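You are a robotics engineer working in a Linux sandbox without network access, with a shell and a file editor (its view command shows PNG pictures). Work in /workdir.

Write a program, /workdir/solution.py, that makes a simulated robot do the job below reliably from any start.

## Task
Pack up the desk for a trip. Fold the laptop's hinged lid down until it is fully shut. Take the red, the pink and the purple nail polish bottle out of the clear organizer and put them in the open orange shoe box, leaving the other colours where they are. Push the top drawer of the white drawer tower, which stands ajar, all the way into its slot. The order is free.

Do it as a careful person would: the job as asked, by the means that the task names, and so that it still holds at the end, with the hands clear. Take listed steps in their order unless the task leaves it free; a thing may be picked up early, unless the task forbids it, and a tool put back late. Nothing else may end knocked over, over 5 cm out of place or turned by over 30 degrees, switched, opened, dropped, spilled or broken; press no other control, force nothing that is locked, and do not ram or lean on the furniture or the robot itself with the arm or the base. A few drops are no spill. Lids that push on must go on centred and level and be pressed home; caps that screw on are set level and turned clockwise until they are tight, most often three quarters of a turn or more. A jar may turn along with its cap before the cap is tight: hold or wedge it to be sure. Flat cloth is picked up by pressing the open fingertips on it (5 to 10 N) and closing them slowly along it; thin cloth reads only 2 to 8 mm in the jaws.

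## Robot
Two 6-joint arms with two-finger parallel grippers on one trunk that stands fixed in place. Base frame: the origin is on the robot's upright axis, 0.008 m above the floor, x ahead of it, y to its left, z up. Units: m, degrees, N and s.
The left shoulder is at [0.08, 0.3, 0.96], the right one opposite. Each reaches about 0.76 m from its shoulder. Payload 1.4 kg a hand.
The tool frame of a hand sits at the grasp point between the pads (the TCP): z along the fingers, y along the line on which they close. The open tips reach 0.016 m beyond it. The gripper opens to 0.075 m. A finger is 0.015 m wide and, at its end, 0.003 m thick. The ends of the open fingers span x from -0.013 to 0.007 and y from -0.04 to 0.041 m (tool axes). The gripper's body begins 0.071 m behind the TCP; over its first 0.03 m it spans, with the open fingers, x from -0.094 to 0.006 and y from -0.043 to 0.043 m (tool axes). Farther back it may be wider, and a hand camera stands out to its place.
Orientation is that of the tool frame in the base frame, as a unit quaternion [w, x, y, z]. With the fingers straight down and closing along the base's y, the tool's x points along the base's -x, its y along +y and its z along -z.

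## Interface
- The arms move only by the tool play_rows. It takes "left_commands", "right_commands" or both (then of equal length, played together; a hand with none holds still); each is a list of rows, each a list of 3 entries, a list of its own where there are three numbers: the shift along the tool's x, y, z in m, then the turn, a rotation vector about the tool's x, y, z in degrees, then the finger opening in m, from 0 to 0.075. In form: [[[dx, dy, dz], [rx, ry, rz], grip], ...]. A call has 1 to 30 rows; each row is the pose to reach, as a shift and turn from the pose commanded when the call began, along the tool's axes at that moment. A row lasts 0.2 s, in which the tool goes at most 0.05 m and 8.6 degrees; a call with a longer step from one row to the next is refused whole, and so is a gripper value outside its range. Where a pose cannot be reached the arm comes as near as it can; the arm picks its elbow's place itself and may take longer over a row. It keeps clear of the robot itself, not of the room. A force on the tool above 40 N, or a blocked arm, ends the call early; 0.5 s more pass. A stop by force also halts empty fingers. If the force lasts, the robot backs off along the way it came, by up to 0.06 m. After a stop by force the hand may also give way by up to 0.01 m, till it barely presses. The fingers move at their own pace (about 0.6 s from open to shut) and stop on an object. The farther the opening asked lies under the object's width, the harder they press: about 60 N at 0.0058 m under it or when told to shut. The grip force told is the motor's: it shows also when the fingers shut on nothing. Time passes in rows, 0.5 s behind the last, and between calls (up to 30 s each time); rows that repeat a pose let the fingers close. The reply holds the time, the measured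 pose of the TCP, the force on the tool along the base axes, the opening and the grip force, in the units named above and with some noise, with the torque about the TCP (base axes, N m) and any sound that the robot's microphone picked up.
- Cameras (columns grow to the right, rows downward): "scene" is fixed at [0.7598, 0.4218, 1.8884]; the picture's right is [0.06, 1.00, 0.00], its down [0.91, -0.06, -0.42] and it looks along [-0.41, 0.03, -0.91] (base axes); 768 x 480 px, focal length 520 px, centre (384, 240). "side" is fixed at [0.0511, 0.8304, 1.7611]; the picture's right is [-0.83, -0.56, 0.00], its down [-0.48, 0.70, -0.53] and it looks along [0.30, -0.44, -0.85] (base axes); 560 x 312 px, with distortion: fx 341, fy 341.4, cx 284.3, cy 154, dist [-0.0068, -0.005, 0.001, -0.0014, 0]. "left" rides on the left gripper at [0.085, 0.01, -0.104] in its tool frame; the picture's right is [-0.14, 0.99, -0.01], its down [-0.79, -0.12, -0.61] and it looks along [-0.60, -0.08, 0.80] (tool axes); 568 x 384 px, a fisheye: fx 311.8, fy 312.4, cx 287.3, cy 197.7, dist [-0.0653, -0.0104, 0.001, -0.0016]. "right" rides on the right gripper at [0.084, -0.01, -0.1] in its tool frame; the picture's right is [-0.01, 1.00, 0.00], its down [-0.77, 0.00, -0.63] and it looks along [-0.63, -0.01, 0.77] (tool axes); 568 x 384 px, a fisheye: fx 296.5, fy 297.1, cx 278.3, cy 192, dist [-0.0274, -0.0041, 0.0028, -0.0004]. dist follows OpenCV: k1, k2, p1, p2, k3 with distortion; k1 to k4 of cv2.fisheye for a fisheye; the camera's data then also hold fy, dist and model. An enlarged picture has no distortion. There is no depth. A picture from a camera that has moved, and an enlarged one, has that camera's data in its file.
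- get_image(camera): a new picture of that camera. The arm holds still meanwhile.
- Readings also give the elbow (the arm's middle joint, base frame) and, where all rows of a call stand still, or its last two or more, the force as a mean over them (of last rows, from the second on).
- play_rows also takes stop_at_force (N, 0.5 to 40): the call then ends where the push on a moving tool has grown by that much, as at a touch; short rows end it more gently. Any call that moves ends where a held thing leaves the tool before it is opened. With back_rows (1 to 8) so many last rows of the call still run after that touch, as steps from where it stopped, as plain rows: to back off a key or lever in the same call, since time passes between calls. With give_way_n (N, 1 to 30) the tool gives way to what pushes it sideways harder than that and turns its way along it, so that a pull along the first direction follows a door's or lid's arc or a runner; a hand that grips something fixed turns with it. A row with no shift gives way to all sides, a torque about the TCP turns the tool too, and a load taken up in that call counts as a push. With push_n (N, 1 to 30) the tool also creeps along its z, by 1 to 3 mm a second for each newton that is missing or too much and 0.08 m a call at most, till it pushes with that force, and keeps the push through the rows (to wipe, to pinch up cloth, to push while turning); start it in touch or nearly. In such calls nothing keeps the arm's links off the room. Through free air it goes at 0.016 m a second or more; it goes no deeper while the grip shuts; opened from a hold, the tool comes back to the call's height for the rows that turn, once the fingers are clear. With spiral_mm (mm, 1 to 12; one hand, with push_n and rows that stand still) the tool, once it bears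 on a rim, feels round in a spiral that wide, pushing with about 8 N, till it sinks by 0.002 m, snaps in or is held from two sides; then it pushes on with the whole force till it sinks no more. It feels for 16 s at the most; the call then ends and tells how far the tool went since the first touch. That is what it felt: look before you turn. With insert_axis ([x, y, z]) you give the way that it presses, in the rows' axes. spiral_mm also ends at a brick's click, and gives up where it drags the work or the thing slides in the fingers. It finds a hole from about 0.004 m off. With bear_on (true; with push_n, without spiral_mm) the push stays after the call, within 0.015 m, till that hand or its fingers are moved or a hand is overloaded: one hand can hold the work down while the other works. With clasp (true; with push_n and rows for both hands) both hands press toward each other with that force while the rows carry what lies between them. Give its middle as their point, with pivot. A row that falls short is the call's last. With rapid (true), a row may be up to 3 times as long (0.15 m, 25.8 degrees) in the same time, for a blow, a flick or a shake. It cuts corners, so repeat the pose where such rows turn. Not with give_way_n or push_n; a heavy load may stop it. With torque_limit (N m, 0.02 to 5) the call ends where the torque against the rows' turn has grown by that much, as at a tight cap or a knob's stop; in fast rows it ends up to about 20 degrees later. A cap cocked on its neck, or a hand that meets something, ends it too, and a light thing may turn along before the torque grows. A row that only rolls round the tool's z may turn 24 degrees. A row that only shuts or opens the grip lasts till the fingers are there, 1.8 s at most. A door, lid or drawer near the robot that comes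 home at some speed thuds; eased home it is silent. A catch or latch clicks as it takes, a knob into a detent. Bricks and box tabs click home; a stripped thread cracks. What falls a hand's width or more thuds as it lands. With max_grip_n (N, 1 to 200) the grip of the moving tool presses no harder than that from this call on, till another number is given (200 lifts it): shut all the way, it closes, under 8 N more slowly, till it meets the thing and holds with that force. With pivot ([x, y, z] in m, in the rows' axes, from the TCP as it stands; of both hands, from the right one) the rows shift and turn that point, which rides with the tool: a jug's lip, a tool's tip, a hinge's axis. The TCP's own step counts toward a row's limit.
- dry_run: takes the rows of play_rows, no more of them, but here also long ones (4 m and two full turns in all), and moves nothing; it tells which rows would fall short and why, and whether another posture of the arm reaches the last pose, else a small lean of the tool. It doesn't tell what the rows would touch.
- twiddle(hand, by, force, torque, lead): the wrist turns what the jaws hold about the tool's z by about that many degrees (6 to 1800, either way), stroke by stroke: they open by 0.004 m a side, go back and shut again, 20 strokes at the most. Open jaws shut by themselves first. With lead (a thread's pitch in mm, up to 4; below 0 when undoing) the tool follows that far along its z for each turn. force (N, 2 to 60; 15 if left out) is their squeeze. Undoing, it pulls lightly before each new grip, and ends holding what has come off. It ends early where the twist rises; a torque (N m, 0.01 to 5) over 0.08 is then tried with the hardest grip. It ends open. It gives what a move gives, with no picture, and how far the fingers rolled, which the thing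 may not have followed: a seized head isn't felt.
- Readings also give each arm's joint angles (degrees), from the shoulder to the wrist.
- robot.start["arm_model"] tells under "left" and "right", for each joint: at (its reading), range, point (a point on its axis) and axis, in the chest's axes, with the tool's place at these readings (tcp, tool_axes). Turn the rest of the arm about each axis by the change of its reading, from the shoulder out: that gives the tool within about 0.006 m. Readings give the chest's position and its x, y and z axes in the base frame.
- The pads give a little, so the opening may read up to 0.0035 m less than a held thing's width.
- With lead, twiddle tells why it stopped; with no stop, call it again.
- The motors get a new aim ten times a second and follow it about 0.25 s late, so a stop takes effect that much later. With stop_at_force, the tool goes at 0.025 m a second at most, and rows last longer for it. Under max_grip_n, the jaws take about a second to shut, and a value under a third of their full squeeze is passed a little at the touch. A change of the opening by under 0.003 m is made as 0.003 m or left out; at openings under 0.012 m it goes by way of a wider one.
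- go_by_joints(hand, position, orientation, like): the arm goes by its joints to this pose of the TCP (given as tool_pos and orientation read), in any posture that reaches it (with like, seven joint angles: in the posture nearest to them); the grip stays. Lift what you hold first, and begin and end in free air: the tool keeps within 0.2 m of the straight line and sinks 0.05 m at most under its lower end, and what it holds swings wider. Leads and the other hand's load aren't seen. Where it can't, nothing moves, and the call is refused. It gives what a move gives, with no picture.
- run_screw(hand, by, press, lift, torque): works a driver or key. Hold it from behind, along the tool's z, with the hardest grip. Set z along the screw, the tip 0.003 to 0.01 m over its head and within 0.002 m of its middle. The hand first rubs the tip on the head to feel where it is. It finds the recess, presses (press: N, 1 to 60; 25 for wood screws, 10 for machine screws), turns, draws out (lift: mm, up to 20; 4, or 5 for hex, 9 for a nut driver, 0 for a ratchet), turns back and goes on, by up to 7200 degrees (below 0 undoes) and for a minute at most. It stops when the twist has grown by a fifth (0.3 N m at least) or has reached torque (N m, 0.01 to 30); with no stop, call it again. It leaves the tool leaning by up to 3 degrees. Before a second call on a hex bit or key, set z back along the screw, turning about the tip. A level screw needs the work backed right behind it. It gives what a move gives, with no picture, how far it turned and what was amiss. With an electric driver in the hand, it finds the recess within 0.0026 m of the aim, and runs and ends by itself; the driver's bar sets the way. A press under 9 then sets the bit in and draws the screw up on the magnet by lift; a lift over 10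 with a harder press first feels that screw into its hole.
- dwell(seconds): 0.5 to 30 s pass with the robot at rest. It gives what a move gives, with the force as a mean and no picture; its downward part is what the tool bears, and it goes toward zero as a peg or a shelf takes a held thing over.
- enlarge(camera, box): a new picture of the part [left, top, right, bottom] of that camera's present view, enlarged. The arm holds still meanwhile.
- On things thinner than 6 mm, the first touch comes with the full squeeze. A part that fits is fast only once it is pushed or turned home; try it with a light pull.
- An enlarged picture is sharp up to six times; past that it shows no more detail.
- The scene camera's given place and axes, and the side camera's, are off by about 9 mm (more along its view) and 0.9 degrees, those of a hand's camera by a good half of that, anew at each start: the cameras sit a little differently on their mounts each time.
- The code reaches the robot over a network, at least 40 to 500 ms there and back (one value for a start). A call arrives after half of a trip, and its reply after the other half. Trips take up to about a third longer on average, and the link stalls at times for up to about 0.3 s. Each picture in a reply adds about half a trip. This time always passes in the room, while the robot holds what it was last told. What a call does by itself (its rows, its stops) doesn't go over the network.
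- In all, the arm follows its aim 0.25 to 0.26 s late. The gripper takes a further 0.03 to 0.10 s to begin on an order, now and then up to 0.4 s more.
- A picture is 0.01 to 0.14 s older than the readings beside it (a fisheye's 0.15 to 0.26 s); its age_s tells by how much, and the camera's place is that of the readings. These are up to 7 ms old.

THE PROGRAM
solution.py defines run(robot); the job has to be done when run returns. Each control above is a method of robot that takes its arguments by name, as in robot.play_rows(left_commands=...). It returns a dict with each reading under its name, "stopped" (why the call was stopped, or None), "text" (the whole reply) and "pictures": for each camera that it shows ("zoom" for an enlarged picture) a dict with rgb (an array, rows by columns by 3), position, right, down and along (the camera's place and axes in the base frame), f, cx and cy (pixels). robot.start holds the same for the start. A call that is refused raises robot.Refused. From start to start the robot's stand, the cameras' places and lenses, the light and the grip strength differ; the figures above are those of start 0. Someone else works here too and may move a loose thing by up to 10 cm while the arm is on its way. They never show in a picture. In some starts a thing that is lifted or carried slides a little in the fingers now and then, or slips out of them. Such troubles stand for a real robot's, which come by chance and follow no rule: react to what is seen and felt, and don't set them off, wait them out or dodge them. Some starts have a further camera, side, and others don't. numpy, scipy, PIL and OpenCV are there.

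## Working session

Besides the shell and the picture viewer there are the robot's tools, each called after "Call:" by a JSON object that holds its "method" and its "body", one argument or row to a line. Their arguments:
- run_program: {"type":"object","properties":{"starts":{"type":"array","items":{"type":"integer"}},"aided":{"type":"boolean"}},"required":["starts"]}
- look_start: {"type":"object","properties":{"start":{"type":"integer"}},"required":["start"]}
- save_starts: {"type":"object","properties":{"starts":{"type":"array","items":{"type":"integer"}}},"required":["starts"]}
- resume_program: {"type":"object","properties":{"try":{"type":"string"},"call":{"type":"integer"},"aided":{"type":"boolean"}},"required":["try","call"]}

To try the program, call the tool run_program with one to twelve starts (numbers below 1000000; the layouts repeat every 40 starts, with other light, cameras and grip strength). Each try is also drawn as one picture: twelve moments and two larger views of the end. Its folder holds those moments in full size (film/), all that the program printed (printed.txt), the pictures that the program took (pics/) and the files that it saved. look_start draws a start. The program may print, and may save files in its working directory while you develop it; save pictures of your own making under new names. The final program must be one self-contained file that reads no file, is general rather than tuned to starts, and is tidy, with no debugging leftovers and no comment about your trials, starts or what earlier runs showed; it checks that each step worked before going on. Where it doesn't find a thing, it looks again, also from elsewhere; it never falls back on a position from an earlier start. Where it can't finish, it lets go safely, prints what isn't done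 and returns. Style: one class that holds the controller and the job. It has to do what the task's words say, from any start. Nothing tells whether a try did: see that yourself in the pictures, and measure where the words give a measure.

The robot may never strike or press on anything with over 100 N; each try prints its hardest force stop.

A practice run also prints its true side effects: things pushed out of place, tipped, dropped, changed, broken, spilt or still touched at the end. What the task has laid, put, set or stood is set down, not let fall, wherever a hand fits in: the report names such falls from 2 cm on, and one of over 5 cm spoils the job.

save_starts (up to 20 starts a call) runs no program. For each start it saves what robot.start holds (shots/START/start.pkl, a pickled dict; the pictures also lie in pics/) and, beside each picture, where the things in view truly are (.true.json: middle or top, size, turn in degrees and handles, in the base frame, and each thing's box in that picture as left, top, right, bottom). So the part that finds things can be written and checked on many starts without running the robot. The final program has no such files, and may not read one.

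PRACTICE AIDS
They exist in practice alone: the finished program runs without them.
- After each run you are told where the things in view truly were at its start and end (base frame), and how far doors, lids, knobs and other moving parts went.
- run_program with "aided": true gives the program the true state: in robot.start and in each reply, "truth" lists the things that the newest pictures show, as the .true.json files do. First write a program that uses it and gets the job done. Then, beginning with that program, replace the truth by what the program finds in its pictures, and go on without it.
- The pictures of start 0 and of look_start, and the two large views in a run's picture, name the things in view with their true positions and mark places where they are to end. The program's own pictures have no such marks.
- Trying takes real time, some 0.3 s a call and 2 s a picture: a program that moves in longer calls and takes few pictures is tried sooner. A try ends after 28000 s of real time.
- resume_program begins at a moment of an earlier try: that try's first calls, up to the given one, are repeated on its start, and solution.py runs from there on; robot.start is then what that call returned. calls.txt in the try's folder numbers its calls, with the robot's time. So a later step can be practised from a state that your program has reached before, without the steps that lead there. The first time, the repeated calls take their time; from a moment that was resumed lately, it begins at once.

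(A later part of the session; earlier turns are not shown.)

```bash
cd /workdir; ls; ls dev dev/parts; wc dev/parts/*; cat dev/build.sh; cat dev/sm
```

```text
dev
pics
runs
shots
solution.py
start0
dev:
base.py
build.sh
bundle.py
cal1.py
cal2.py
cal3.py
col.py
collect1.py
common.py
dims.py
ed.py
eng.py
err.pkl
err.py
exp.sh
k1.py
kin.py
lamp.py
layout.py
lg
m.png
m2.png
mont.py
mount.py
o1.png
o1.py
off.py
parts
rec.py
shape.py
sheet.py
sheet0.png
sheet12.png
sheet18.png
sheet24.png
sheet30.png
sheet36.png
sheet6.png
sizes.py
sm
t1.py
t2.py
t3.py
t4.py
t5.pkl
t5.py
t6.py
t7.py
t_bot.py
t_fing.py
t_kin.py
t_scene.py
v1.py
v2.py
v3.py
x1.py
z1.py
z_dev.py

dev/parts:
a_head.py
b_geom.py
b_kin.py
c_ctl.py
d_see.py
e_find.py
f_job.py
   81   625  4064 dev/parts/a_head.py
  318  1772 13635 dev/parts/b_geom.py
  100   588  4275 dev/parts/b_kin.py
  228  1369 12419 dev/parts/c_ctl.py
  133   787  7288 dev/parts/d_see.py
  210  1334 11932 dev/parts/e_find.py
  283  1657 14982 dev/parts/f_job.py
 1353  8132 68595 total
#!/bin/bash
# build.sh [dev]
cd /workdir/dev && cat parts/*.py > ../solution.py; [ "$1" = dev ] && cat z_dev.py >> ../solution.py; python3 -c "import ast;ast.parse(open('../solution.py').read())"
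#!/bin/bash
# sm run pattern_from n_lines : show part of a log
/workdir/dev/lg /workdir/runs/$1/log.txt | awk -v p="$2" -v n="$3" -v k="${4:-1}" '$0~p{c++} c>=k{print; if(++m>=n) exit}' | sed -E 's/ n [0-9]+ gap/ gap/; s/ of [0-9]+ [.0-9]+s//; s/ box:\[[^]]*\]//' | cut -c1-${W:-120}
```

```bash
cd /workdir; cat dev/parts/a_head.py dev/parts/b_geom.py dev/parts/b_kin.py
```

```text
"""Pack up the desk: shut the laptop, push the drawer home, box three nail polishes.

The program keeps a small geometric model of the desk and fits its edges to the
pictures. The scene camera places the furniture and the things on it; a hand's own
camera then tells where that hand really is among them before it touches anything.

Unless said otherwise, places are in the desk frame: the origin is the middle of the
front edge of the drawer tower's top, x runs to the wall, y to the left and z up.
"""
import collections
import contextlib
import functools
import itertools

import cv2
import numpy as np
from scipy.spatial.transform import Rotation

# Shapes of the furniture and the things (m).
TOWER_HEIGHT = 0.75
TOWER_TOP = (-0.0015, 0.408, -0.135, 0.135)
TOWER_SLAB = 0.024
DESK_TOP = (0.04, 0.6, 0.154, 1.2)
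DESK_LEVEL, DESK_SLAB = 0.010, 0.028
DRAWER_FRONT = (0.015, 0.030, 0.112, -0.035)    # when shut: face, back, half width, top
DRAWER_HANDLE = (-0.021, -0.095, 0.0045, 0.04)  # its bar when shut: x, z, radius, half length
LAMP_SHADE = (0.24, 0.287, 0.345, 0.07)         # middle, lower rim, radius
BOX_SIZE = np.array([0.3085, 0.1887, 0.1155])
BOX_WALL = 0.004
BOX_DOUBT = (0.001, 0.001, 0.2, 0.004)
HINGE_LEVEL, LID_LENGTH, LID_BACK = DESK_LEVEL + 0.018, 0.222, 0.004
SCREEN = (0.026, 0.209, 0.153)                  # from the hinge: near, far, half width
KEYBOARD = (0.0125, 0.1205, 0.148)
BOTTLE_HEIGHT = 0.07
BOTTLE_BODY = (0.0131, 0.0, 0.038, 0.006, 0.006)   # radius, foot, top, their roundings
BOTTLE_CAP = (0.0072, 0.0373, 0.0696, 0.0, 0.0003)
BOTTLE_BALLS = (((0, 0, 0.013, 0.013), (0, 0, 0.026, 0.013), 2),
                ((0, 0, 0.048, 0.007), (0, 0, 0.063, 0.007), 2))
ORGANIZER_FLOOR, ORGANIZER_RIM = 0.004, 0.05
RELAY_SPOTS = np.array(list(itertools.product((0.04, 0.06, 0.08), (0.04, 0.065, 0.09), [0])))

# The robot: places in the base frame, the hand's parts in the tool frame.
SHOULDERS = {"left": (0.06, 0.3, 0.96), "right": (0.06, -0.3, 0.96)}
OTHER = {"left": "right", "right": "left"}
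PARK_HEADINGS = {"left": -30, "right": -40}
PLATFORM = (-0.03, 0.19, -0.41, 0.41, 0.84, 0.895)
UPPER_ARM, FOREARM, WRIST_LINK = 0.264, 0.2523, 0.074
STIFFNESS = np.radians([80, 80, 80, 10, 10, 10])   # of the joints, in N m a degree
WRIST = (-0.0435, 0.0, -0.1665)
FINGER_INNER = ((0.005, 0.0004, 0.016), (-0.0068, 0.0, 0.0143), (-0.04, 0.0013, -0.025))
FINGER_OUTER = ((0.0055, 0.0029, 0.016), (0.006, 0.0075, -0.012), (0.007, 0.0182, -0.04))
FINGERTIP = (0.006, 0.0, 0.016)
HAND_CAMERA = (0.085, 0.0, -0.1)
PAD = (-0.001, 0.0, 0.005)
KNUCKLE = (-0.034, 0.0, -0.008)
# Chains of balls: first and last ball (x, y, z, radius), and their number.
FINGER_BALLS = (((0.003, 0.002, 0.013, 0.003), (0.003, 0.004, -0.012, 0.004), 4),
                ((0.001, 0.006, -0.024, 0.006), (-0.004, 0.011, -0.055, 0.011), 3),
                ((-0.007, 0.002, 0.012, 0.003), (-0.085, 0.01, -0.058, 0.011), 6))
HAND_BALLS = (((-0.005, -0.036, -0.08, 0.011), (-0.005, 0.036, -0.08, 0.011), 4),
              ((-0.083, -0.036, -0.08, 0.011), (-0.083, 0.036, -0.08, 0.011), 3),
              ((-0.044, 0, -0.11, 0.034), (-0.044, 0, -0.17, 0.034), 2),
              ((-0.075, 0, -0.185, 0.038), (-0.11, 0, -0.185, 0.038), 2),
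              ((0, 0, -0.122, 0.007), (0.07, 0, -0.122, 0.007), 7),
              ((0.09, -0.008, -0.115, 0.017), (0.09, 0.008, -0.115, 0.017), 2))
WIDE, SHUT = 0.075, 0.0
YAWS, PITCHES = np.arange(-60, 61, 7.5), np.arange(10, 61, 4)

# How log(RGB) steps across an edge from outside to inside; 1 is a clear step.
PALE = np.array([0.0, 0.0, 3.0])
DARK = np.array([-1.0, -1.0, -1.0])
ORANGE = np.array([4.0, -2.0, -2.0])
TEAL = np.array([-3.0, 1.5, 1.5])
# The polishes in log(RGB): hue and its tolerance (degrees), least and most saturation.
POLISH = {"red": (0, 16, 0.3, 2.0), "pink": (-27, 17, 0.15, 0.6), "purple": (-85, 27, 0.12, 1.0)}
TILTS = {0: 1.0, 90: 0.7, 60: 0.62, 30: 0.62}   # how a bottle may rest, and how readily we believe it
CHROMA = np.array([[2, -1, -1], [0, 3 ** 0.5, -3 ** 0.5]]) / 6 ** 0.5

X, Y, Z = np.eye(3)


def frame(position=(0, 0, 0), turn=(0, 0, 0)):
    """A 4 x 4 pose from a position and a rotation vector in degrees."""
    pose = np.eye(4)
    pose[:3, :3] = cv2.Rodrigues(np.radians(np.asarray(turn, float)))[0]
    pose[:3, 3] = position
    return pose


def turn_of(pose):
    return Rotation.from_matrix(pose[:3, :3]).as_rotvec(degrees=True)


def apply(pose, points):
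    return np.asarray(points, float) @ pose[:3, :3].T + pose[:3, 3]


def within(pose, points):
    """The points in the axes of a pose."""
    return (np.asarray(points, float) - pose[:3, 3]) @ pose[:3, :3]


def unit(vectors):
    return vectors / (np.linalg.norm(vectors, axis=-1, keepdims=True) + 1e-12)


def project(view, points):
    """Pixels of points that are given in the camera's axes."""
    radius = np.hypot(points[..., 0], points[..., 1]) + 1e-12
    angle = np.minimum(np.arctan2(radius, points[..., 2]), 1.3)
    bend = view.get("dist")
    if view.get("model") == "fisheye":
        spread = angle * np.polyval([*bend[::-1], 1], angle ** 2)
    else:
        spread = np.tan(angle)
        if bend is not None:
            spread = spread * np.polyval([bend[1], bend[0], 1], np.minimum(spread, 1.5) ** 2)
    focal = np.array([view["f"], view.get("fy", view["f"])])
    return points[..., :2] * (spread / radius)[..., None] * focal + (view["cx"], view["cy"])


def sample(image, pixels):
    """Values of an image at a 2-D array of pixels; NaN beyond its border."""
    at = (pixels - 0.5).astype(np.float32)
    return cv2.remap(image, at[..., 0], at[..., 1], cv2.INTER_LINEAR, borderValue=(np.nan,) * 4)


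# An outline is an array of edge points, each with four rows: its place, the direction
# along the edge, the direction to the inside and the colour step (zero where hidden).

def outline(places, along, inward, step):
    return np.stack(np.broadcast_arrays(places, along, inward, step), axis=1)


def straight(start, end, inward, step, count=12):
    span = np.subtract(end, start)
    shares = (np.arange(count)[:, None] + 0.5) / count
    return outline(start + shares * span, unit(span), inward, step)


def placed(pose, edges):
    edges = edges.copy()
    edges[:, :3] = edges[:, :3] @ pose[:3, :3].T
    edges[:, 0] += pose[:3, 3]
    return edges


def sides(x0, x1, y0, y1, z):
    """Front, back, right and left side of a level rectangle as (start, end, inward)."""
    a, b, c, d = np.array([[x0, y0, z], [x0, y1, z], [x1, y0, z], [x1, y1, z]])
    return (a, b, X), (d, c, -X), (c, a, Y), (b, d, -Y)


def slab_side(side, thickness, eye, count):
    """A side of a pale board: its lower edge where the eye sees its face."""
    start, end, inward = side
    if (eye - start) @ inward < 0:
        return straight(start - thickness * Z, end - thickness * Z, inward + Z, PALE, count)
    return straight(start, end, inward, PALE, count)


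def furniture_outline(world, eye):
    front, back, right, left = sides(*TOWER_TOP, 0.0)
    desk_front, _, desk_right, _ = sides(*DESK_TOP, DESK_LEVEL)
    return np.concatenate([
        slab_side(front, TOWER_SLAB, eye, 20), slab_side(back, 0.0, eye, 14),
        slab_side(right, 0.0, eye, 24), slab_side(left, 0.0, eye, 20),
        slab_side(desk_front, DESK_SLAB, eye, 50), slab_side(desk_right, DESK_SLAB, eye, 16)])


def drawer_outline(world, eye):
    face, back, half, top = DRAWER_FRONT
    x, z, radius, length = DRAWER_HANDLE
    out = world["drawer"][0]
    panel = sides(face - out, back - out, -0.9 * half, 0.9 * half, top)[1]
    bar = np.array([x - out, 0, z])
    across = radius * unit(np.cross(Y, eye - bar))
    return np.concatenate([straight(*panel, PALE * (out > back + 0.005), 20)] + [
        straight(bar + side - length * Y, bar + side + length * Y, -unit(side), DARK)
        for side in (across, -across)])


def organizer_pose(world):
    x, y, yaw, *_ = world["organizer"]
    return frame((x, y, 0), yaw * Z)


def organizer_outline(world, eye):
    depth, width = world["organizer"][3:] / 2
    rim = sides(-depth, depth, -width, width, ORGANIZER_RIM)
    return placed(organizer_pose(world), np.concatenate([straight(*side, 2 * DARK) for side in rim]))


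def box_pose(world):
    x, y, yaw, _ = world["box"]
    return frame((x, y, DESK_LEVEL), yaw * Z)


def box_outline(world, eye):
    pose = box_pose(world)
    eye = within(pose, eye)
    length, width, height = BOX_SIZE * world["box"][3]
    front, back, right, left = sides(-length / 2, length / 2, -width / 2, width / 2, height)
    rim = front, left, back, right
    facing = [(eye - start) @ inward < 0 for start, _, inward in rim]
    edges = []
    for i, (start, end, inward) in enumerate(rim):
        foot = start - height * Z
        edges += [straight(start, end, -Z, ORANGE, 24),
                  straight(foot, end - height * Z, Z, ORANGE * facing[i], 16),
                  straight(start, foot, -unit(foot), ORANGE * (facing[i] != facing[i - 1]), 8)]
    return placed(pose, np.concatenate(edges))


def lid_pose(world, angle):
    """Axes of the lid at this opening: -x runs from the hinge to its free edge."""
    x, y, yaw, _ = world["laptop"]
    return frame((x, y, HINGE_LEVEL), yaw * Z) @ frame(turn=angle * Y)


def laptop_outline(world, eye):
    edges = []
    for (near, far, half), angle, step in ((SCREEN, world["laptop"][3], TEAL), (KEYBOARD, 0, DARK)):
        panel = [straight(*side, step, 18) for side in sides(-far, -near, -half, half, -0.002)]
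        edges.append(placed(lid_pose(world, angle), np.concatenate(panel)))
    return np.concatenate(edges)


def drum_outline(shape, eye, step):
    """Silhouette of an upright cylinder with rounded ends."""
    radius, foot, top, foot_round, top_round = shape
    bearing = np.arctan2(eye[1], eye[0])
    angles = bearing + (np.arange(20) + 0.5) * np.pi / 10
    radial = np.stack([np.cos(angles), np.sin(angles), 0 * angles], axis=1)
    along = radial[:, [1, 0, 2]] * (-1, 1, 0)
    edges = []
    for level, rounding, end in ((foot, foot_round, -1), (top, top_round, 1)):
        ring = (radius - rounding) * radial + (level - end * rounding) * Z
        sight = eye - ring
        outward = unit(radial * sight[:, 2:] - Z * (sight * radial).sum(1, keepdims=True))
        outward *= np.sign(sight[:, 2:])
        edges.append(outline(ring + rounding * outward, along, -outward,
                             step * (end * outward[:, 2:] > 0)))
    distance = np.hypot(eye[0], eye[1])
    for side in (-1, 1):
        angle = bearing + side * np.arccos(radius / max(distance, radius))
        out = np.array([np.cos(angle), np.sin(angle), 0])
        edges.append(straight(radius * out + (foot + foot_round) * Z,
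                              radius * out + (top - top_round) * Z,
                              -out, step * (distance > 0.2 * abs(eye[2])), 8))
    return np.concatenate(edges)


def bottle_pose(world, name):
    """A bottle's entry is its foot, then its tilt about x and y, then its heading."""
    foot, turn = world[name].reshape(2, 3)
    return frame(foot, turn * Z) @ frame(turn=turn * (1, 1, 0))


def bottle_entry(pose):
    """The entry of a bottle in this pose; only one that lies is given a heading."""
    axis = pose[:3, 2]
    if axis[2] < 0.7:
        turn = 0, np.arccos(axis[2]), np.arctan2(axis[1], axis[0])
    else:
        turn = unit(np.cross(Z, axis)) * np.arccos(min(axis[2], 1))
    return np.array([*pose[:3, 3], *np.degrees(turn)])


def in_sight(world, eye, points):
    """Which points the shoe box's walls leave in view of an eye above it."""
    pose, size = box_pose(world), BOX_SIZE * world["box"][3]
    eye, points = within(pose, eye), within(pose, points)
    share = np.clip((size[2] - points[..., 2:]) / (eye - points)[..., 2:], 0, 1)
    below, above = ((np.abs(at[..., :2]) < size[:2] / 2).all(-1)
                    for at in (points, points + share * (eye - points)))
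    return (below == above) | (points[..., 2] > size[2])


def bottle_outlines(world, eye, name):
    """The outline of a bottle's body, which goes by the bottle's name, and that of its cap."""
    pose, hue = bottle_pose(world, name), np.radians(POLISH[name][0])
    tint = 6 * np.array([np.cos(hue), np.sin(hue)]) @ CHROMA
    for label, shape, step in ((name, BOTTLE_BODY, tint), ("cap", BOTTLE_CAP, DARK)):
        edges = placed(pose, drum_outline(shape * world["bottle size"], within(pose, eye), step))
        edges[:, 3] *= in_sight(world, eye, edges[:, 0])[:, None]
        yield label, edges


def fingers_outline(opening):
    """The fingertips as the hand's camera sees them, in the tool frame."""
    edges = [straight(FINGER_INNER[0], FINGER_OUTER[0], -Z, DARK, 4)]
    for corners, inward in ((FINGER_INNER, Y), (FINGER_OUTER, -Y)):
        edges += [straight(a, b, inward, DARK, 10) for a, b in itertools.pairwise(corners)]
    finger = placed(frame(opening / 2 * Y), np.concatenate(edges))
    mirrored = finger.copy()
    mirrored[:, :3, 1] *= -1
    return np.concatenate([finger, mirrored])


def trace(view, camera, edges):
    """Pixels, inward normals and colour steps of an outline seen from a camera's pose."""
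    places = edges[:, 0]
    points = np.stack([places, places + 1e-4 * edges[:, 1], places + 1e-4 * edges[:, 2]])
    pixels, along, inward = project(view, within(camera, points))
    normals = unit(along - pixels)[:, ::-1] * (1, -1)
    normals *= np.sign((normals * (inward - pixels)).sum(1, keepdims=True))
    return pixels, normals, edges[:, 3]


def nearest_edges(view, pixels, normals, steps, reach):
    """Offset (px) to the fitting edge along each normal; whether there is one; visibility."""
    offsets = np.arange(-reach - 1.5, reach + 1.6, 0.5)
    strips = sample(view["log"], pixels[:, None] + normals[:, None] * offsets[:, None])
    level = (strips * steps[:, None]).sum(2)
    slope = level[:, 4:] - level[:, :-4]
    before, at, after = slope[:, :-2], slope[:, 1:-1], slope[:, 2:]
    offsets = offsets[3:-3]
    peak = (at > before) & (at >= after) & (at > 0.15)
    merit = np.where(peak, np.minimum(at, 1.0), 0) * np.exp(-0.7 * (offsets / reach) ** 2)
    best = np.arange(len(pixels)), merit.argmax(1)
    found = peak[best]
    bend = np.minimum(before[best] - 2 * at[best] + after[best], -1e-6)
    offset = offsets[best[1]] + 0.25 * (before[best] - after[best]) / bend
    visible = np.isfinite(at[:, len(offsets) // 2]) & steps.any(1)
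    return np.where(found, offset, 0), found, visible


def likely_shifts(view, pixels, normals, steps, motion, count):
    """Search for the parameter shifts (in sigmas) that lay an outline on the picture."""
    random = np.random.default_rng(0)
    used = steps.any(1)
    pixels, motion = pixels[used].astype(np.float32), motion[:, used].astype(np.float32)
    weights = (normals[used, :, None] * steps[used, None, :]).reshape(-1, 6).astype(np.float32)
    seen = np.isfinite(view["log"]).astype(np.float32)
    height, width = seen.shape[:2]
    shifts = random.normal(size=(6000, len(motion))) * 1.2
    for blur, scatter in ((6.0, 0.3), (4.0, 0.15), (2.5, 0.07), (2.0, None)):
        smooth = (cv2.GaussianBlur(np.nan_to_num(view["log"]), (0, 0), blur)
                  / (cv2.GaussianBlur(seen, (0, 0), blur) + 1e-6))
        slopes = np.dstack([np.gradient(smooth, axis=k) * seen for k in (1, 0)]) * 2.5 * blur
        slopes[[0, -1]] = slopes[:, [0, -1]] = 0
        at = (pixels + np.tensordot(shifts.astype(np.float32), motion, 1)).astype(np.int32)
        met = slopes[at[..., 1].clip(0, height - 1), at[..., 0].clip(0, width - 1)]
        score = np.tanh(np.einsum("hnk,nk->hn", met, weights).clip(-0.2, None) / 2).sum(1)
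        shifts = shifts[np.argsort(0.2 * (shifts ** 2).sum(1) - score)[:100]]
        if scatter:
            brood = shifts.repeat(30, axis=0)
            shifts = np.vstack([shifts, brood + scatter * random.normal(size=brood.shape)])
    chosen = []
    for shift in shifts:
        if all(np.median(np.abs(np.tensordot(shift - other, motion, 1))) > 1.5 for other in chosen):
            chosen.append(shift)
    return chosen[:count]



def balanced(view):
    """The picture's log(RGB) less that of its white surfaces."""
    pixels = view["log"][::4, ::4].reshape(-1, 3)
    pixels = pixels[pixels.max(1) < np.log(272)]
    pale = pixels.min(1) >= np.quantile(pixels.min(1), 0.8)
    return view["log"] - np.median(pixels[pale], axis=0)


def polish_mask(view, name):
    hue, tolerance, least, most = POLISH[name]
    tint = balanced(view) @ CHROMA.T @ (1, 1j) * np.exp(-1j * np.radians(hue))
    return (np.abs(np.angle(tint, deg=True)) < tolerance) & (least < abs(tint)) & (abs(tint) < most)


def cap_mask(view):
    shade = balanced(view)
    return (shade.max(2) < -0.75) & (np.ptp(shade, axis=2) < 0.3)


def peaks(scores, grid, least, count):
    """The places of the highest scores, at least a bottle's width apart."""
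    for _ in range(count):
        best = np.unravel_index(scores.argmax(), scores.shape)
        if scores[best] < least:
            break
        yield grid[best]
        scores = scores * (np.linalg.norm(grid - grid[best], axis=2) > 0.026)


def resting_entries(place, tilt):
    """Entries of a bottle that rests near a place with this tilt, heading every way."""
    near, headings = np.arange(-0.012, 0.013, 0.004), np.arange(0, 360 if tilt else 1, 20)
    entries = np.array(list(itertools.product(near, near, [0], [0], [tilt], headings)))
    entries[:, :3] += place + BOTTLE_BODY[0] * (Z - axes_of(entries))
    return entries


def axes_of(entries):
    tilts, headings = (Rotation.from_rotvec(entries[:, 3:] * part, degrees=True) for part in (X + Y, Z))
    return (headings * tilts).apply(Z)



# A stance is a pose of the tool as (x, y, z, yaw, pitch, lean). At zero the fingers point
# down and close along y; pitch swings them forward, lean tips the line they close on.

def poses_of(stances):
    stances = np.reshape(stances, (-1, 6))
    angles = stances[:, [3, 5, 4]] * (1, 1, -1) + (0, 0, 180)
    poses = np.tile(np.eye(4), (len(stances), 1, 1))
    poses[:, :3, :3] = Rotation.from_euler("ZXY", angles, degrees=True).as_matrix()
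    poses[:, :3, 3] = stances[:, :3]
    return poses


def stance_of(pose):
    yaw, lean, swing = Rotation.from_matrix(pose[:3, :3]).as_euler("ZXY", degrees=True)
    return np.array([*pose[:3, 3], yaw, -swing % 360 - 180, lean])


def stances_at(places, yaws, pitches, part=(0, 0, 0), leans=(0,)):
    """Every stance that brings a part of the hand to one of the places."""
    stances = np.array([[*place, *angles] for place, *angles
                        in itertools.product(places, yaws, pitches, leans)], float)
    stances[:, :3] -= poses_of(stances)[:, :3, :3] @ part
    return stances


def moved(stances, shift):
    return stances + np.array([*shift, 0, 0, 0])


def balls_of(chains):
    return np.concatenate([np.linspace(*chain) for chain in chains])


def block(x0, x1, y0, y1, z0, z1, pose=np.eye(4), rounding=0.0):
    """An obstacle: a cuboid in the axes of a pose, grown all round by the rounding."""
    low, high = np.array([x0, y0, z0]), np.array([x1, y1, z1])
    return pose @ frame((low + high) / 2), (high - low) / 2, rounding


def walls(pose, length, width, height):
    for start, end, inward in sides(-length / 2, length / 2, -width / 2, width / 2, 0):
        corners = np.sort([start, end + BOX_WALL * inward + height * Z], axis=0)
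        yield block(*corners.T.ravel(), pose)


def distance_to(obstacle, points):
    pose, half, rounding = obstacle
    beyond = np.abs(within(pose, points.reshape(-1, 3))) - half
    deepest = np.maximum(np.maximum(beyond[:, 0], beyond[:, 1]), beyond[:, 2])
    outside = np.sqrt(np.maximum(beyond, 0) ** 2 @ np.ones(3))
    return (outside + np.minimum(deepest, 0) - rounding).reshape(points.shape[:-1])


def arm_posture(shoulder, tools):
    """For tool poses in the base frame: a point on each joint's axis, these axes, and the
    room (m) that is left to full stretch and to the wrist's limits."""
    wrist = tools[:, :3, :3] @ WRIST + tools[:, :3, 3]
    out = unit((wrist - shoulder) * (1, 1, 0))

    def angle_of(vectors):
        return np.pi - np.arctan2((vectors * out).sum(1), -vectors[:, 2])

    def toward(angle):
        return out * np.sin(angle)[:, None] + Z * np.cos(angle)[:, None]

    hand_angle = angle_of(tools[:, :3, 2])
    joint = wrist - WRIST_LINK * toward(hand_angle)
    span = joint - shoulder - 0.02 * out
    reach = np.linalg.norm(span, axis=1)
    bend = (FOREARM ** 2 + reach ** 2 - UPPER_ARM ** 2) / (2 * FOREARM * reach)
    forearm_angle = angle_of(span) + np.arccos(bend.clip(-1, 1))
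    flex = np.degrees(hand_angle - forearm_angle) - 13.7
    side, across = np.cross(Z, out), toward(hand_angle + np.pi / 2)
    roll = np.arccos((tools[:, :3, 0] * across).sum(1).clip(-1, 1))
    room = (UPPER_ARM + FOREARM - 0.003 - reach, ((wrist - shoulder) * out).sum(1) - 0.1,
            (88 - np.abs(flex)) * 0.002, (90 - np.degrees(roll)) * 0.001)
    points = (0 * out + shoulder, joint - span, joint - FOREARM * toward(forearm_angle),
              joint, wrist, wrist)
    axes = 0 * out + Z, side, side, side, across, tools[:, :3, 2]
    return [np.stack(columns, axis=1) for columns in (points, axes, room)]


def crowding(gaps):
    """A cost that grows as gaps shrink below a comfortable 25 mm."""
    return (np.maximum(1 - gaps / 0.025, 0) ** 3).sum(1)


def resampled(marks, effort, count):
    """So many points along a polyline, evenly spaced by the effort of its legs."""
    done = np.concatenate([[0], np.cumsum(effort + 1e-9)])
    return np.column_stack([np.interp(np.linspace(0, done[-1], count), done, column)
                            for column in np.transpose(marks)])


def effort_of(marks):
    """Length of each leg between shift-and-turn marks, with a degree counting 4 mm."""
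    legs = np.diff(marks, axis=0).reshape(-1, 2, 3)
    return (np.linalg.norm(legs, axis=2) * (1, 0.004)).max(1)
```

```bash
cd /workdir; cat dev/parts/c_ctl.py
```

```text
class DeskPacker:
    """The controller and the job. A step that does not work raises RuntimeError."""

    def __init__(self, robot):
        self.robot, self.state = robot, robot.start
        self.opening = {"left": WIDE, "right": WIDE}
        # What is known: the cameras' and hands' errors here, the things once they are seen.
        self.world = {key: np.zeros(6) for key in
                      ("scene", "side", "left", "right", "left mount", "right mount")}
        self.world.update({"desk": np.zeros(4), "bottle size": np.ones(1)})
        self.mount_quality = {"left": 0.0, "right": 0.0}
        self.located = set()
        self.shut = set()
        self.failures = collections.Counter()
        self.aim = {}
        self.bystanders = []
        self.held = {}

    # ------------------------------------------------------------------ moving

    def reading(self, hand):
        turn = Rotation.from_quat(np.roll(self.state[hand + "_orientation"], -1))
        return frame(self.state[hand + "_tool_pos"], turn.as_rotvec(degrees=True))

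    def desk_pose(self, world):
        return frame(world["desk"][:3], world["desk"][3] * Z)

    def corrected(self, hand, reading, world):
        """Where a hand truly is at a reading of its motors."""
        shift, turn = world[hand].reshape(2, 3)
        return frame(shift) @ np.linalg.inv(self.desk_pose(world)) @ reading @ frame(turn=turn)

    def as_read(self, hand, poses):
        shift, turn = self.world[hand].reshape(2, 3)
        return self.desk_pose(self.world) @ frame(-shift) @ poses @ frame(turn=-turn)

    def pose(self, hand):
        return self.corrected(hand, self.reading(hand), self.world)

    def stance(self, hand):
        return stance_of(self.pose(hand))

    def force(self, hand):
        return self.state[hand + "_wrist_force"] @ self.desk_pose(self.world)[:3, :3]

    def play(self, hand, steps, **options):
        rows = [[step[:3], step[3:], self.opening[hand]] for step in np.array(steps).tolist()]
        self.state = self.robot.play_rows(**{hand + "_commands": rows}, **options)
        if self.state["stopped"]:
            raise RuntimeError(f"the {hand} arm was stopped: {self.state['stopped']}")

    def grip(self, hand, opening):
        if opening != self.opening[hand]:
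            self.opening[hand] = opening
            self.play(hand, np.zeros((2, 6)), max_grip_n=40)

    def follow(self, hand, stances, pace=0.025, touching=False):
        """Move through stances in straight lines, by pace (m) a row.

        A hand that touches something lags behind its aim. Its way then counts from the last
        aim, not from where it is, so that the lag is not carried along into free air.
        """
        aims = self.as_read(hand, poses_of(stances))
        steps = np.linalg.inv(self.aim[hand] if touching else self.reading(hand)) @ aims
        self.aim[hand] = aims[-1]
        marks = [np.zeros(6)] + [[*step[:3, 3], *turn_of(step)] for step in steps]
        effort = effort_of(marks)
        rows = resampled(marks, effort, int(effort.sum() / pace) + 2)
        poses = [frame(row[:3], row[3:]) for row in (*rows, rows[-1])]
        for first in range(0, len(poses) - 1, 30):
            steps = np.linalg.inv(poses[first]) @ poses[first + 1:first + 31]
            self.play(hand, [[*step[:3, 3], *turn_of(step)] for step in steps])

    def pressing(self, hand, stance, force):
        """The aim that makes the soft joints press with a force (N) at a stance."""
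        poses = self.as_read(hand, poses_of(stance))
        (points,), (axes,), _ = arm_posture(SHOULDERS[hand], poses)
        moments = np.cross(poses[0, :3, 3] - points, self.desk_pose(self.world)[:3, :3] @ force)
        turns = axes * ((moments * axes).sum(1) / STIFFNESS)[:, None]
        bends = [frame(point, turn) @ frame(-point) for point, turn in zip(points, turns)]
        return stance_of(self.corrected(hand, np.linalg.multi_dot([*bends, *poses]), self.world))

    def settle(self, hand, stance, tolerance=0.002, rounds=4):
        """Work off what friction and sag have left between the hand and a stance."""
        for _ in range(rounds):
            miss = self.stance(hand) - stance
            if np.linalg.norm(miss[:3]) < tolerance and np.abs(miss[3:]).max() < 2.5:
                break
            if self.force(hand) @ unit(miss[:3]) > 13:
                self.follow(hand, self.pressing(hand, stance + miss, self.force(hand)), 0.01)
                raise RuntimeError(f"the {hand} hand has met something")
            self.follow(hand, stance + 0.2 * miss, pace=0.01)

    def push_home(self, hand, marks):
        """Push a stiff part through stances, as hard as it takes, and then ease off.

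        Returns whether the part came to bear on a stop at the last stance.
        """
        legs = np.linalg.norm(np.diff(marks, axis=0)[:, :3], axis=1)
        way = resampled(marks, legs, int(legs.sum() / 0.002) + 2)
        ahead = unit(np.gradient(way[:, :3], axis=0))
        push, reached, forces, home = 0.0, 0, [], False
        for step in range(len(way) // 6 + 20):
            last, reached = reached, np.linalg.norm((way - self.stance(hand))[:, :3], axis=1).argmin()
            i = min(reached + np.clip(reached - last + 2, 2, 10), len(way) - 1)
            before = self.stance(hand)
            self.follow(hand, self.pressing(hand, way[i], push * ahead[i]), 0.012, touching=True)
            short, gained = np.diff([way[i], self.stance(hand), before], axis=0)[:, :3] @ -ahead[i]
            force = -self.force(hand) @ ahead[i]
            if i == len(way) - 1 and short < 0.008:
                home = gained < 0.0025 and force > np.median(forces[-5:] or [12]) + 8
                if home or short < -0.02:
                    break
                more = 4
            else:
                give = (self.pressing(hand, way[i], ahead[i]) - way[i])[:3] @ ahead[i]
                more = short / give + 2.5 * (gained < 0.002)
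                forces += [force] * int(gained > 0.003 and step > 1)
            push += min(more, 33 - np.linalg.norm(self.force(hand)))
        self.follow(hand, self.stance(hand), 0.015, touching=True)
        return home and short > -0.013

    def obstacles(self, hand, ignore):
        world = self.world
        x, y, rim, radius = LAMP_SHADE
        other = poses_of(self.parked(OTHER[hand], PARK_HEADINGS[OTHER[hand]]))[0]
        yield block(*PLATFORM, np.linalg.inv(self.desk_pose(world)), 0.01)
        yield block(-0.1, 0.08, -0.02, 0.02, -0.25, -0.02, other, 0.05)
        yield block(x, x + 0.3, y, y, rim + 0.05, 1.0, rounding=radius + 0.015)
        yield block(*TOWER_TOP, -TOWER_SLAB, 0)
        yield block(DRAWER_FRONT[0], *TOWER_TOP[1:], -0.7, -TOWER_SLAB)
        yield block(*DESK_TOP, -0.1, DESK_LEVEL)
        yield block(DRAWER_HANDLE[0] - world["drawer"][0] - 0.005 + 0.1 * ("drawer" in ignore), 0.2,
                    -DRAWER_FRONT[2], DRAWER_FRONT[2], -0.16, DRAWER_FRONT[3])
        yield from walls(box_pose(world), *BOX_SIZE * world["box"][3])
        if "organizer" not in ignore:
            yield from walls(organizer_pose(world), *world["organizer"][3:], ORGANIZER_RIM)
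        if "laptop" in world and "laptop" not in ignore:
            for angle in (0, world["laptop"][3]):
                yield block(-LID_LENGTH, 0, -0.165, 0.165, -0.01, LID_BACK, lid_pose(world, angle))
        carried = [name for name, _ in self.held.values()]
        bottles = [bottle_pose(world, name) for name in POLISH
                   if name in world and name not in (*ignore, *carried)]
        for pose in bottles + [frame(place) for place in self.bystanders]:
            for radius, foot, top, *_ in np.array([BOTTLE_BODY, BOTTLE_CAP]) * world["bottle size"]:
                yield block(0, 0, 0, 0, foot + radius, top - 0.6 * radius, pose, radius)

    def load(self, hand):
        """The held bottle as balls in the tool frame."""
        balls = balls_of(BOTTLE_BALLS) * self.world["bottle size"]
        return np.column_stack([apply(self.held[hand][1], balls[:, :3]), balls[:, 3]])

    def gaps(self, hand, stances, opening=None, ignore=()):
        """For each stance: the gap to every obstacle, and the room left in the joints."""
        poses = poses_of(stances)
        finger = balls_of(FINGER_BALLS)
        finger[:, 1] += (self.state[hand + "_grip_width"] if opening is None else opening) / 2
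        balls = [finger, finger * (1, -1, 1, 1), balls_of(HAND_BALLS)]
        if hand in self.held:
            balls.append(self.load(hand))
        balls = np.concatenate(balls)
        joints, _, room = arm_posture(SHOULDERS[hand], self.as_read(hand, poses))
        forearm = np.linspace(joints[:, 2], joints[:, 3], 4, axis=1)
        centres = np.concatenate([balls[:, :3] @ poses[:, :3, :3].mT + poses[:, None, :3, 3],
                                  within(self.desk_pose(self.world), forearm)], axis=1)
        radii = np.concatenate([balls[:, 3], np.full(forearm.shape[1], 0.04)])
        gaps = [(distance_to(obstacle, centres) - radii).min(1)
                for obstacle in self.obstacles(hand, ignore)]
        return np.column_stack([*gaps, room])

    def rate(self, hand, stances, shifts=(), **hand_state):
        """Cost of each stance together with its shifted companions: over 5 for a touch."""
        gaps = np.hstack([self.gaps(hand, moved(stances, shift), **hand_state)
                          for shift in (0 * Z, *shifts)])
        return crowding(gaps) + 1000 * np.maximum(0.005 - gaps, 0).sum(1)

    def choose(self, hand, stances, dislike=0.0, **options):
        """The roomiest of these stances, allowing for a dislike of some."""
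        return stances[np.argmin(self.rate(hand, stances, **options) + dislike)]

    def route(self, hand, goal):
        """A way to a stance: an arch, relaxed like a rubber band that obstacles push on."""
        start, units = self.stance(hand), np.array([1, 1, 1, 200, 200, 200]) * 0.01
        rise = np.linalg.norm((goal - start)[:2]) * (0.15 if hand in self.held else 1.5)
        ends = np.array([start, goal])
        ends[:, 2] = np.maximum(ends[:, 2], np.minimum(0.23, ends[:, 2].max() + rise))
        marks = [start, *ends, goal]
        effort = effort_of(marks)
        path = resampled(marks, effort, int(effort.sum() / 0.018) + 3) / units
        count = len(path) - 2
        tension = 0.05 * (2 * np.eye(count) - np.eye(count, k=1) - np.eye(count, k=-1))
        probes = np.vstack([np.zeros(6), 0.02 * np.eye(6)])[:, None]
        for stride in np.geomspace(0.8, 0.1, 40):
            gaps = self.gaps(hand, (path[1:-1] + probes) * units)
            cost = crowding(gaps).reshape(len(probes), count)
            push = (cost[0] - cost[1:]).T / 0.02 + 0.05 * np.diff(path, 2, axis=0)
            along = unit(path[2:] - path[:-2])
            push -= along * (push * along).sum(1, keepdims=True)
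            step = np.linalg.solve(8 * tension + 0.15 * np.eye(count), push)
            path[1:-1] += step / np.maximum(np.linalg.norm(step, axis=1, keepdims=True) / stride, 1)
            path = resampled(path, np.linalg.norm(np.diff(path, axis=0), axis=1), len(path))
        gaps = self.gaps(hand, path * units)
        if (gaps.min(0) < np.minimum(gaps[[0, -1]].min(0), 0) - 0.004).any():
            raise RuntimeError(f"there is no clear way for the {hand} hand")
        return path[1:] * units

    def go(self, hand, goal, tolerance=0.012):
        self.park(OTHER[hand])
        self.follow(hand, self.route(hand, goal), pace=0.018 if hand in self.held else 0.025)
        self.settle(hand, goal, tolerance)

    def parked(self, hand, heading):
        """A stance close to the shoulder, at a heading in the base frame."""
        pose = frame(SHOULDERS[hand], heading * Z) @ poses_of([0.26, 0, 0.07, 0, 25, 0])[0]
        return stance_of(self.corrected(hand, pose, self.world))

    def tuck_in(self, hand):
        """Park a hand while nothing is known: draw it in first, then swing it round."""
        x, y, _ = self.reading(hand)[:3, 3] - SHOULDERS[hand]
        headings = np.linspace(np.degrees(np.arctan2(y, x)), PARK_HEADINGS[hand], 8)
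        self.follow(hand, [self.parked(hand, heading) for heading in headings])

    def park(self, hand):
        goal = self.parked(hand, PARK_HEADINGS[hand])
        if np.linalg.norm((self.stance(hand) - goal)[:3]) > 0.05:
            self.follow(hand, self.route(hand, goal))
```

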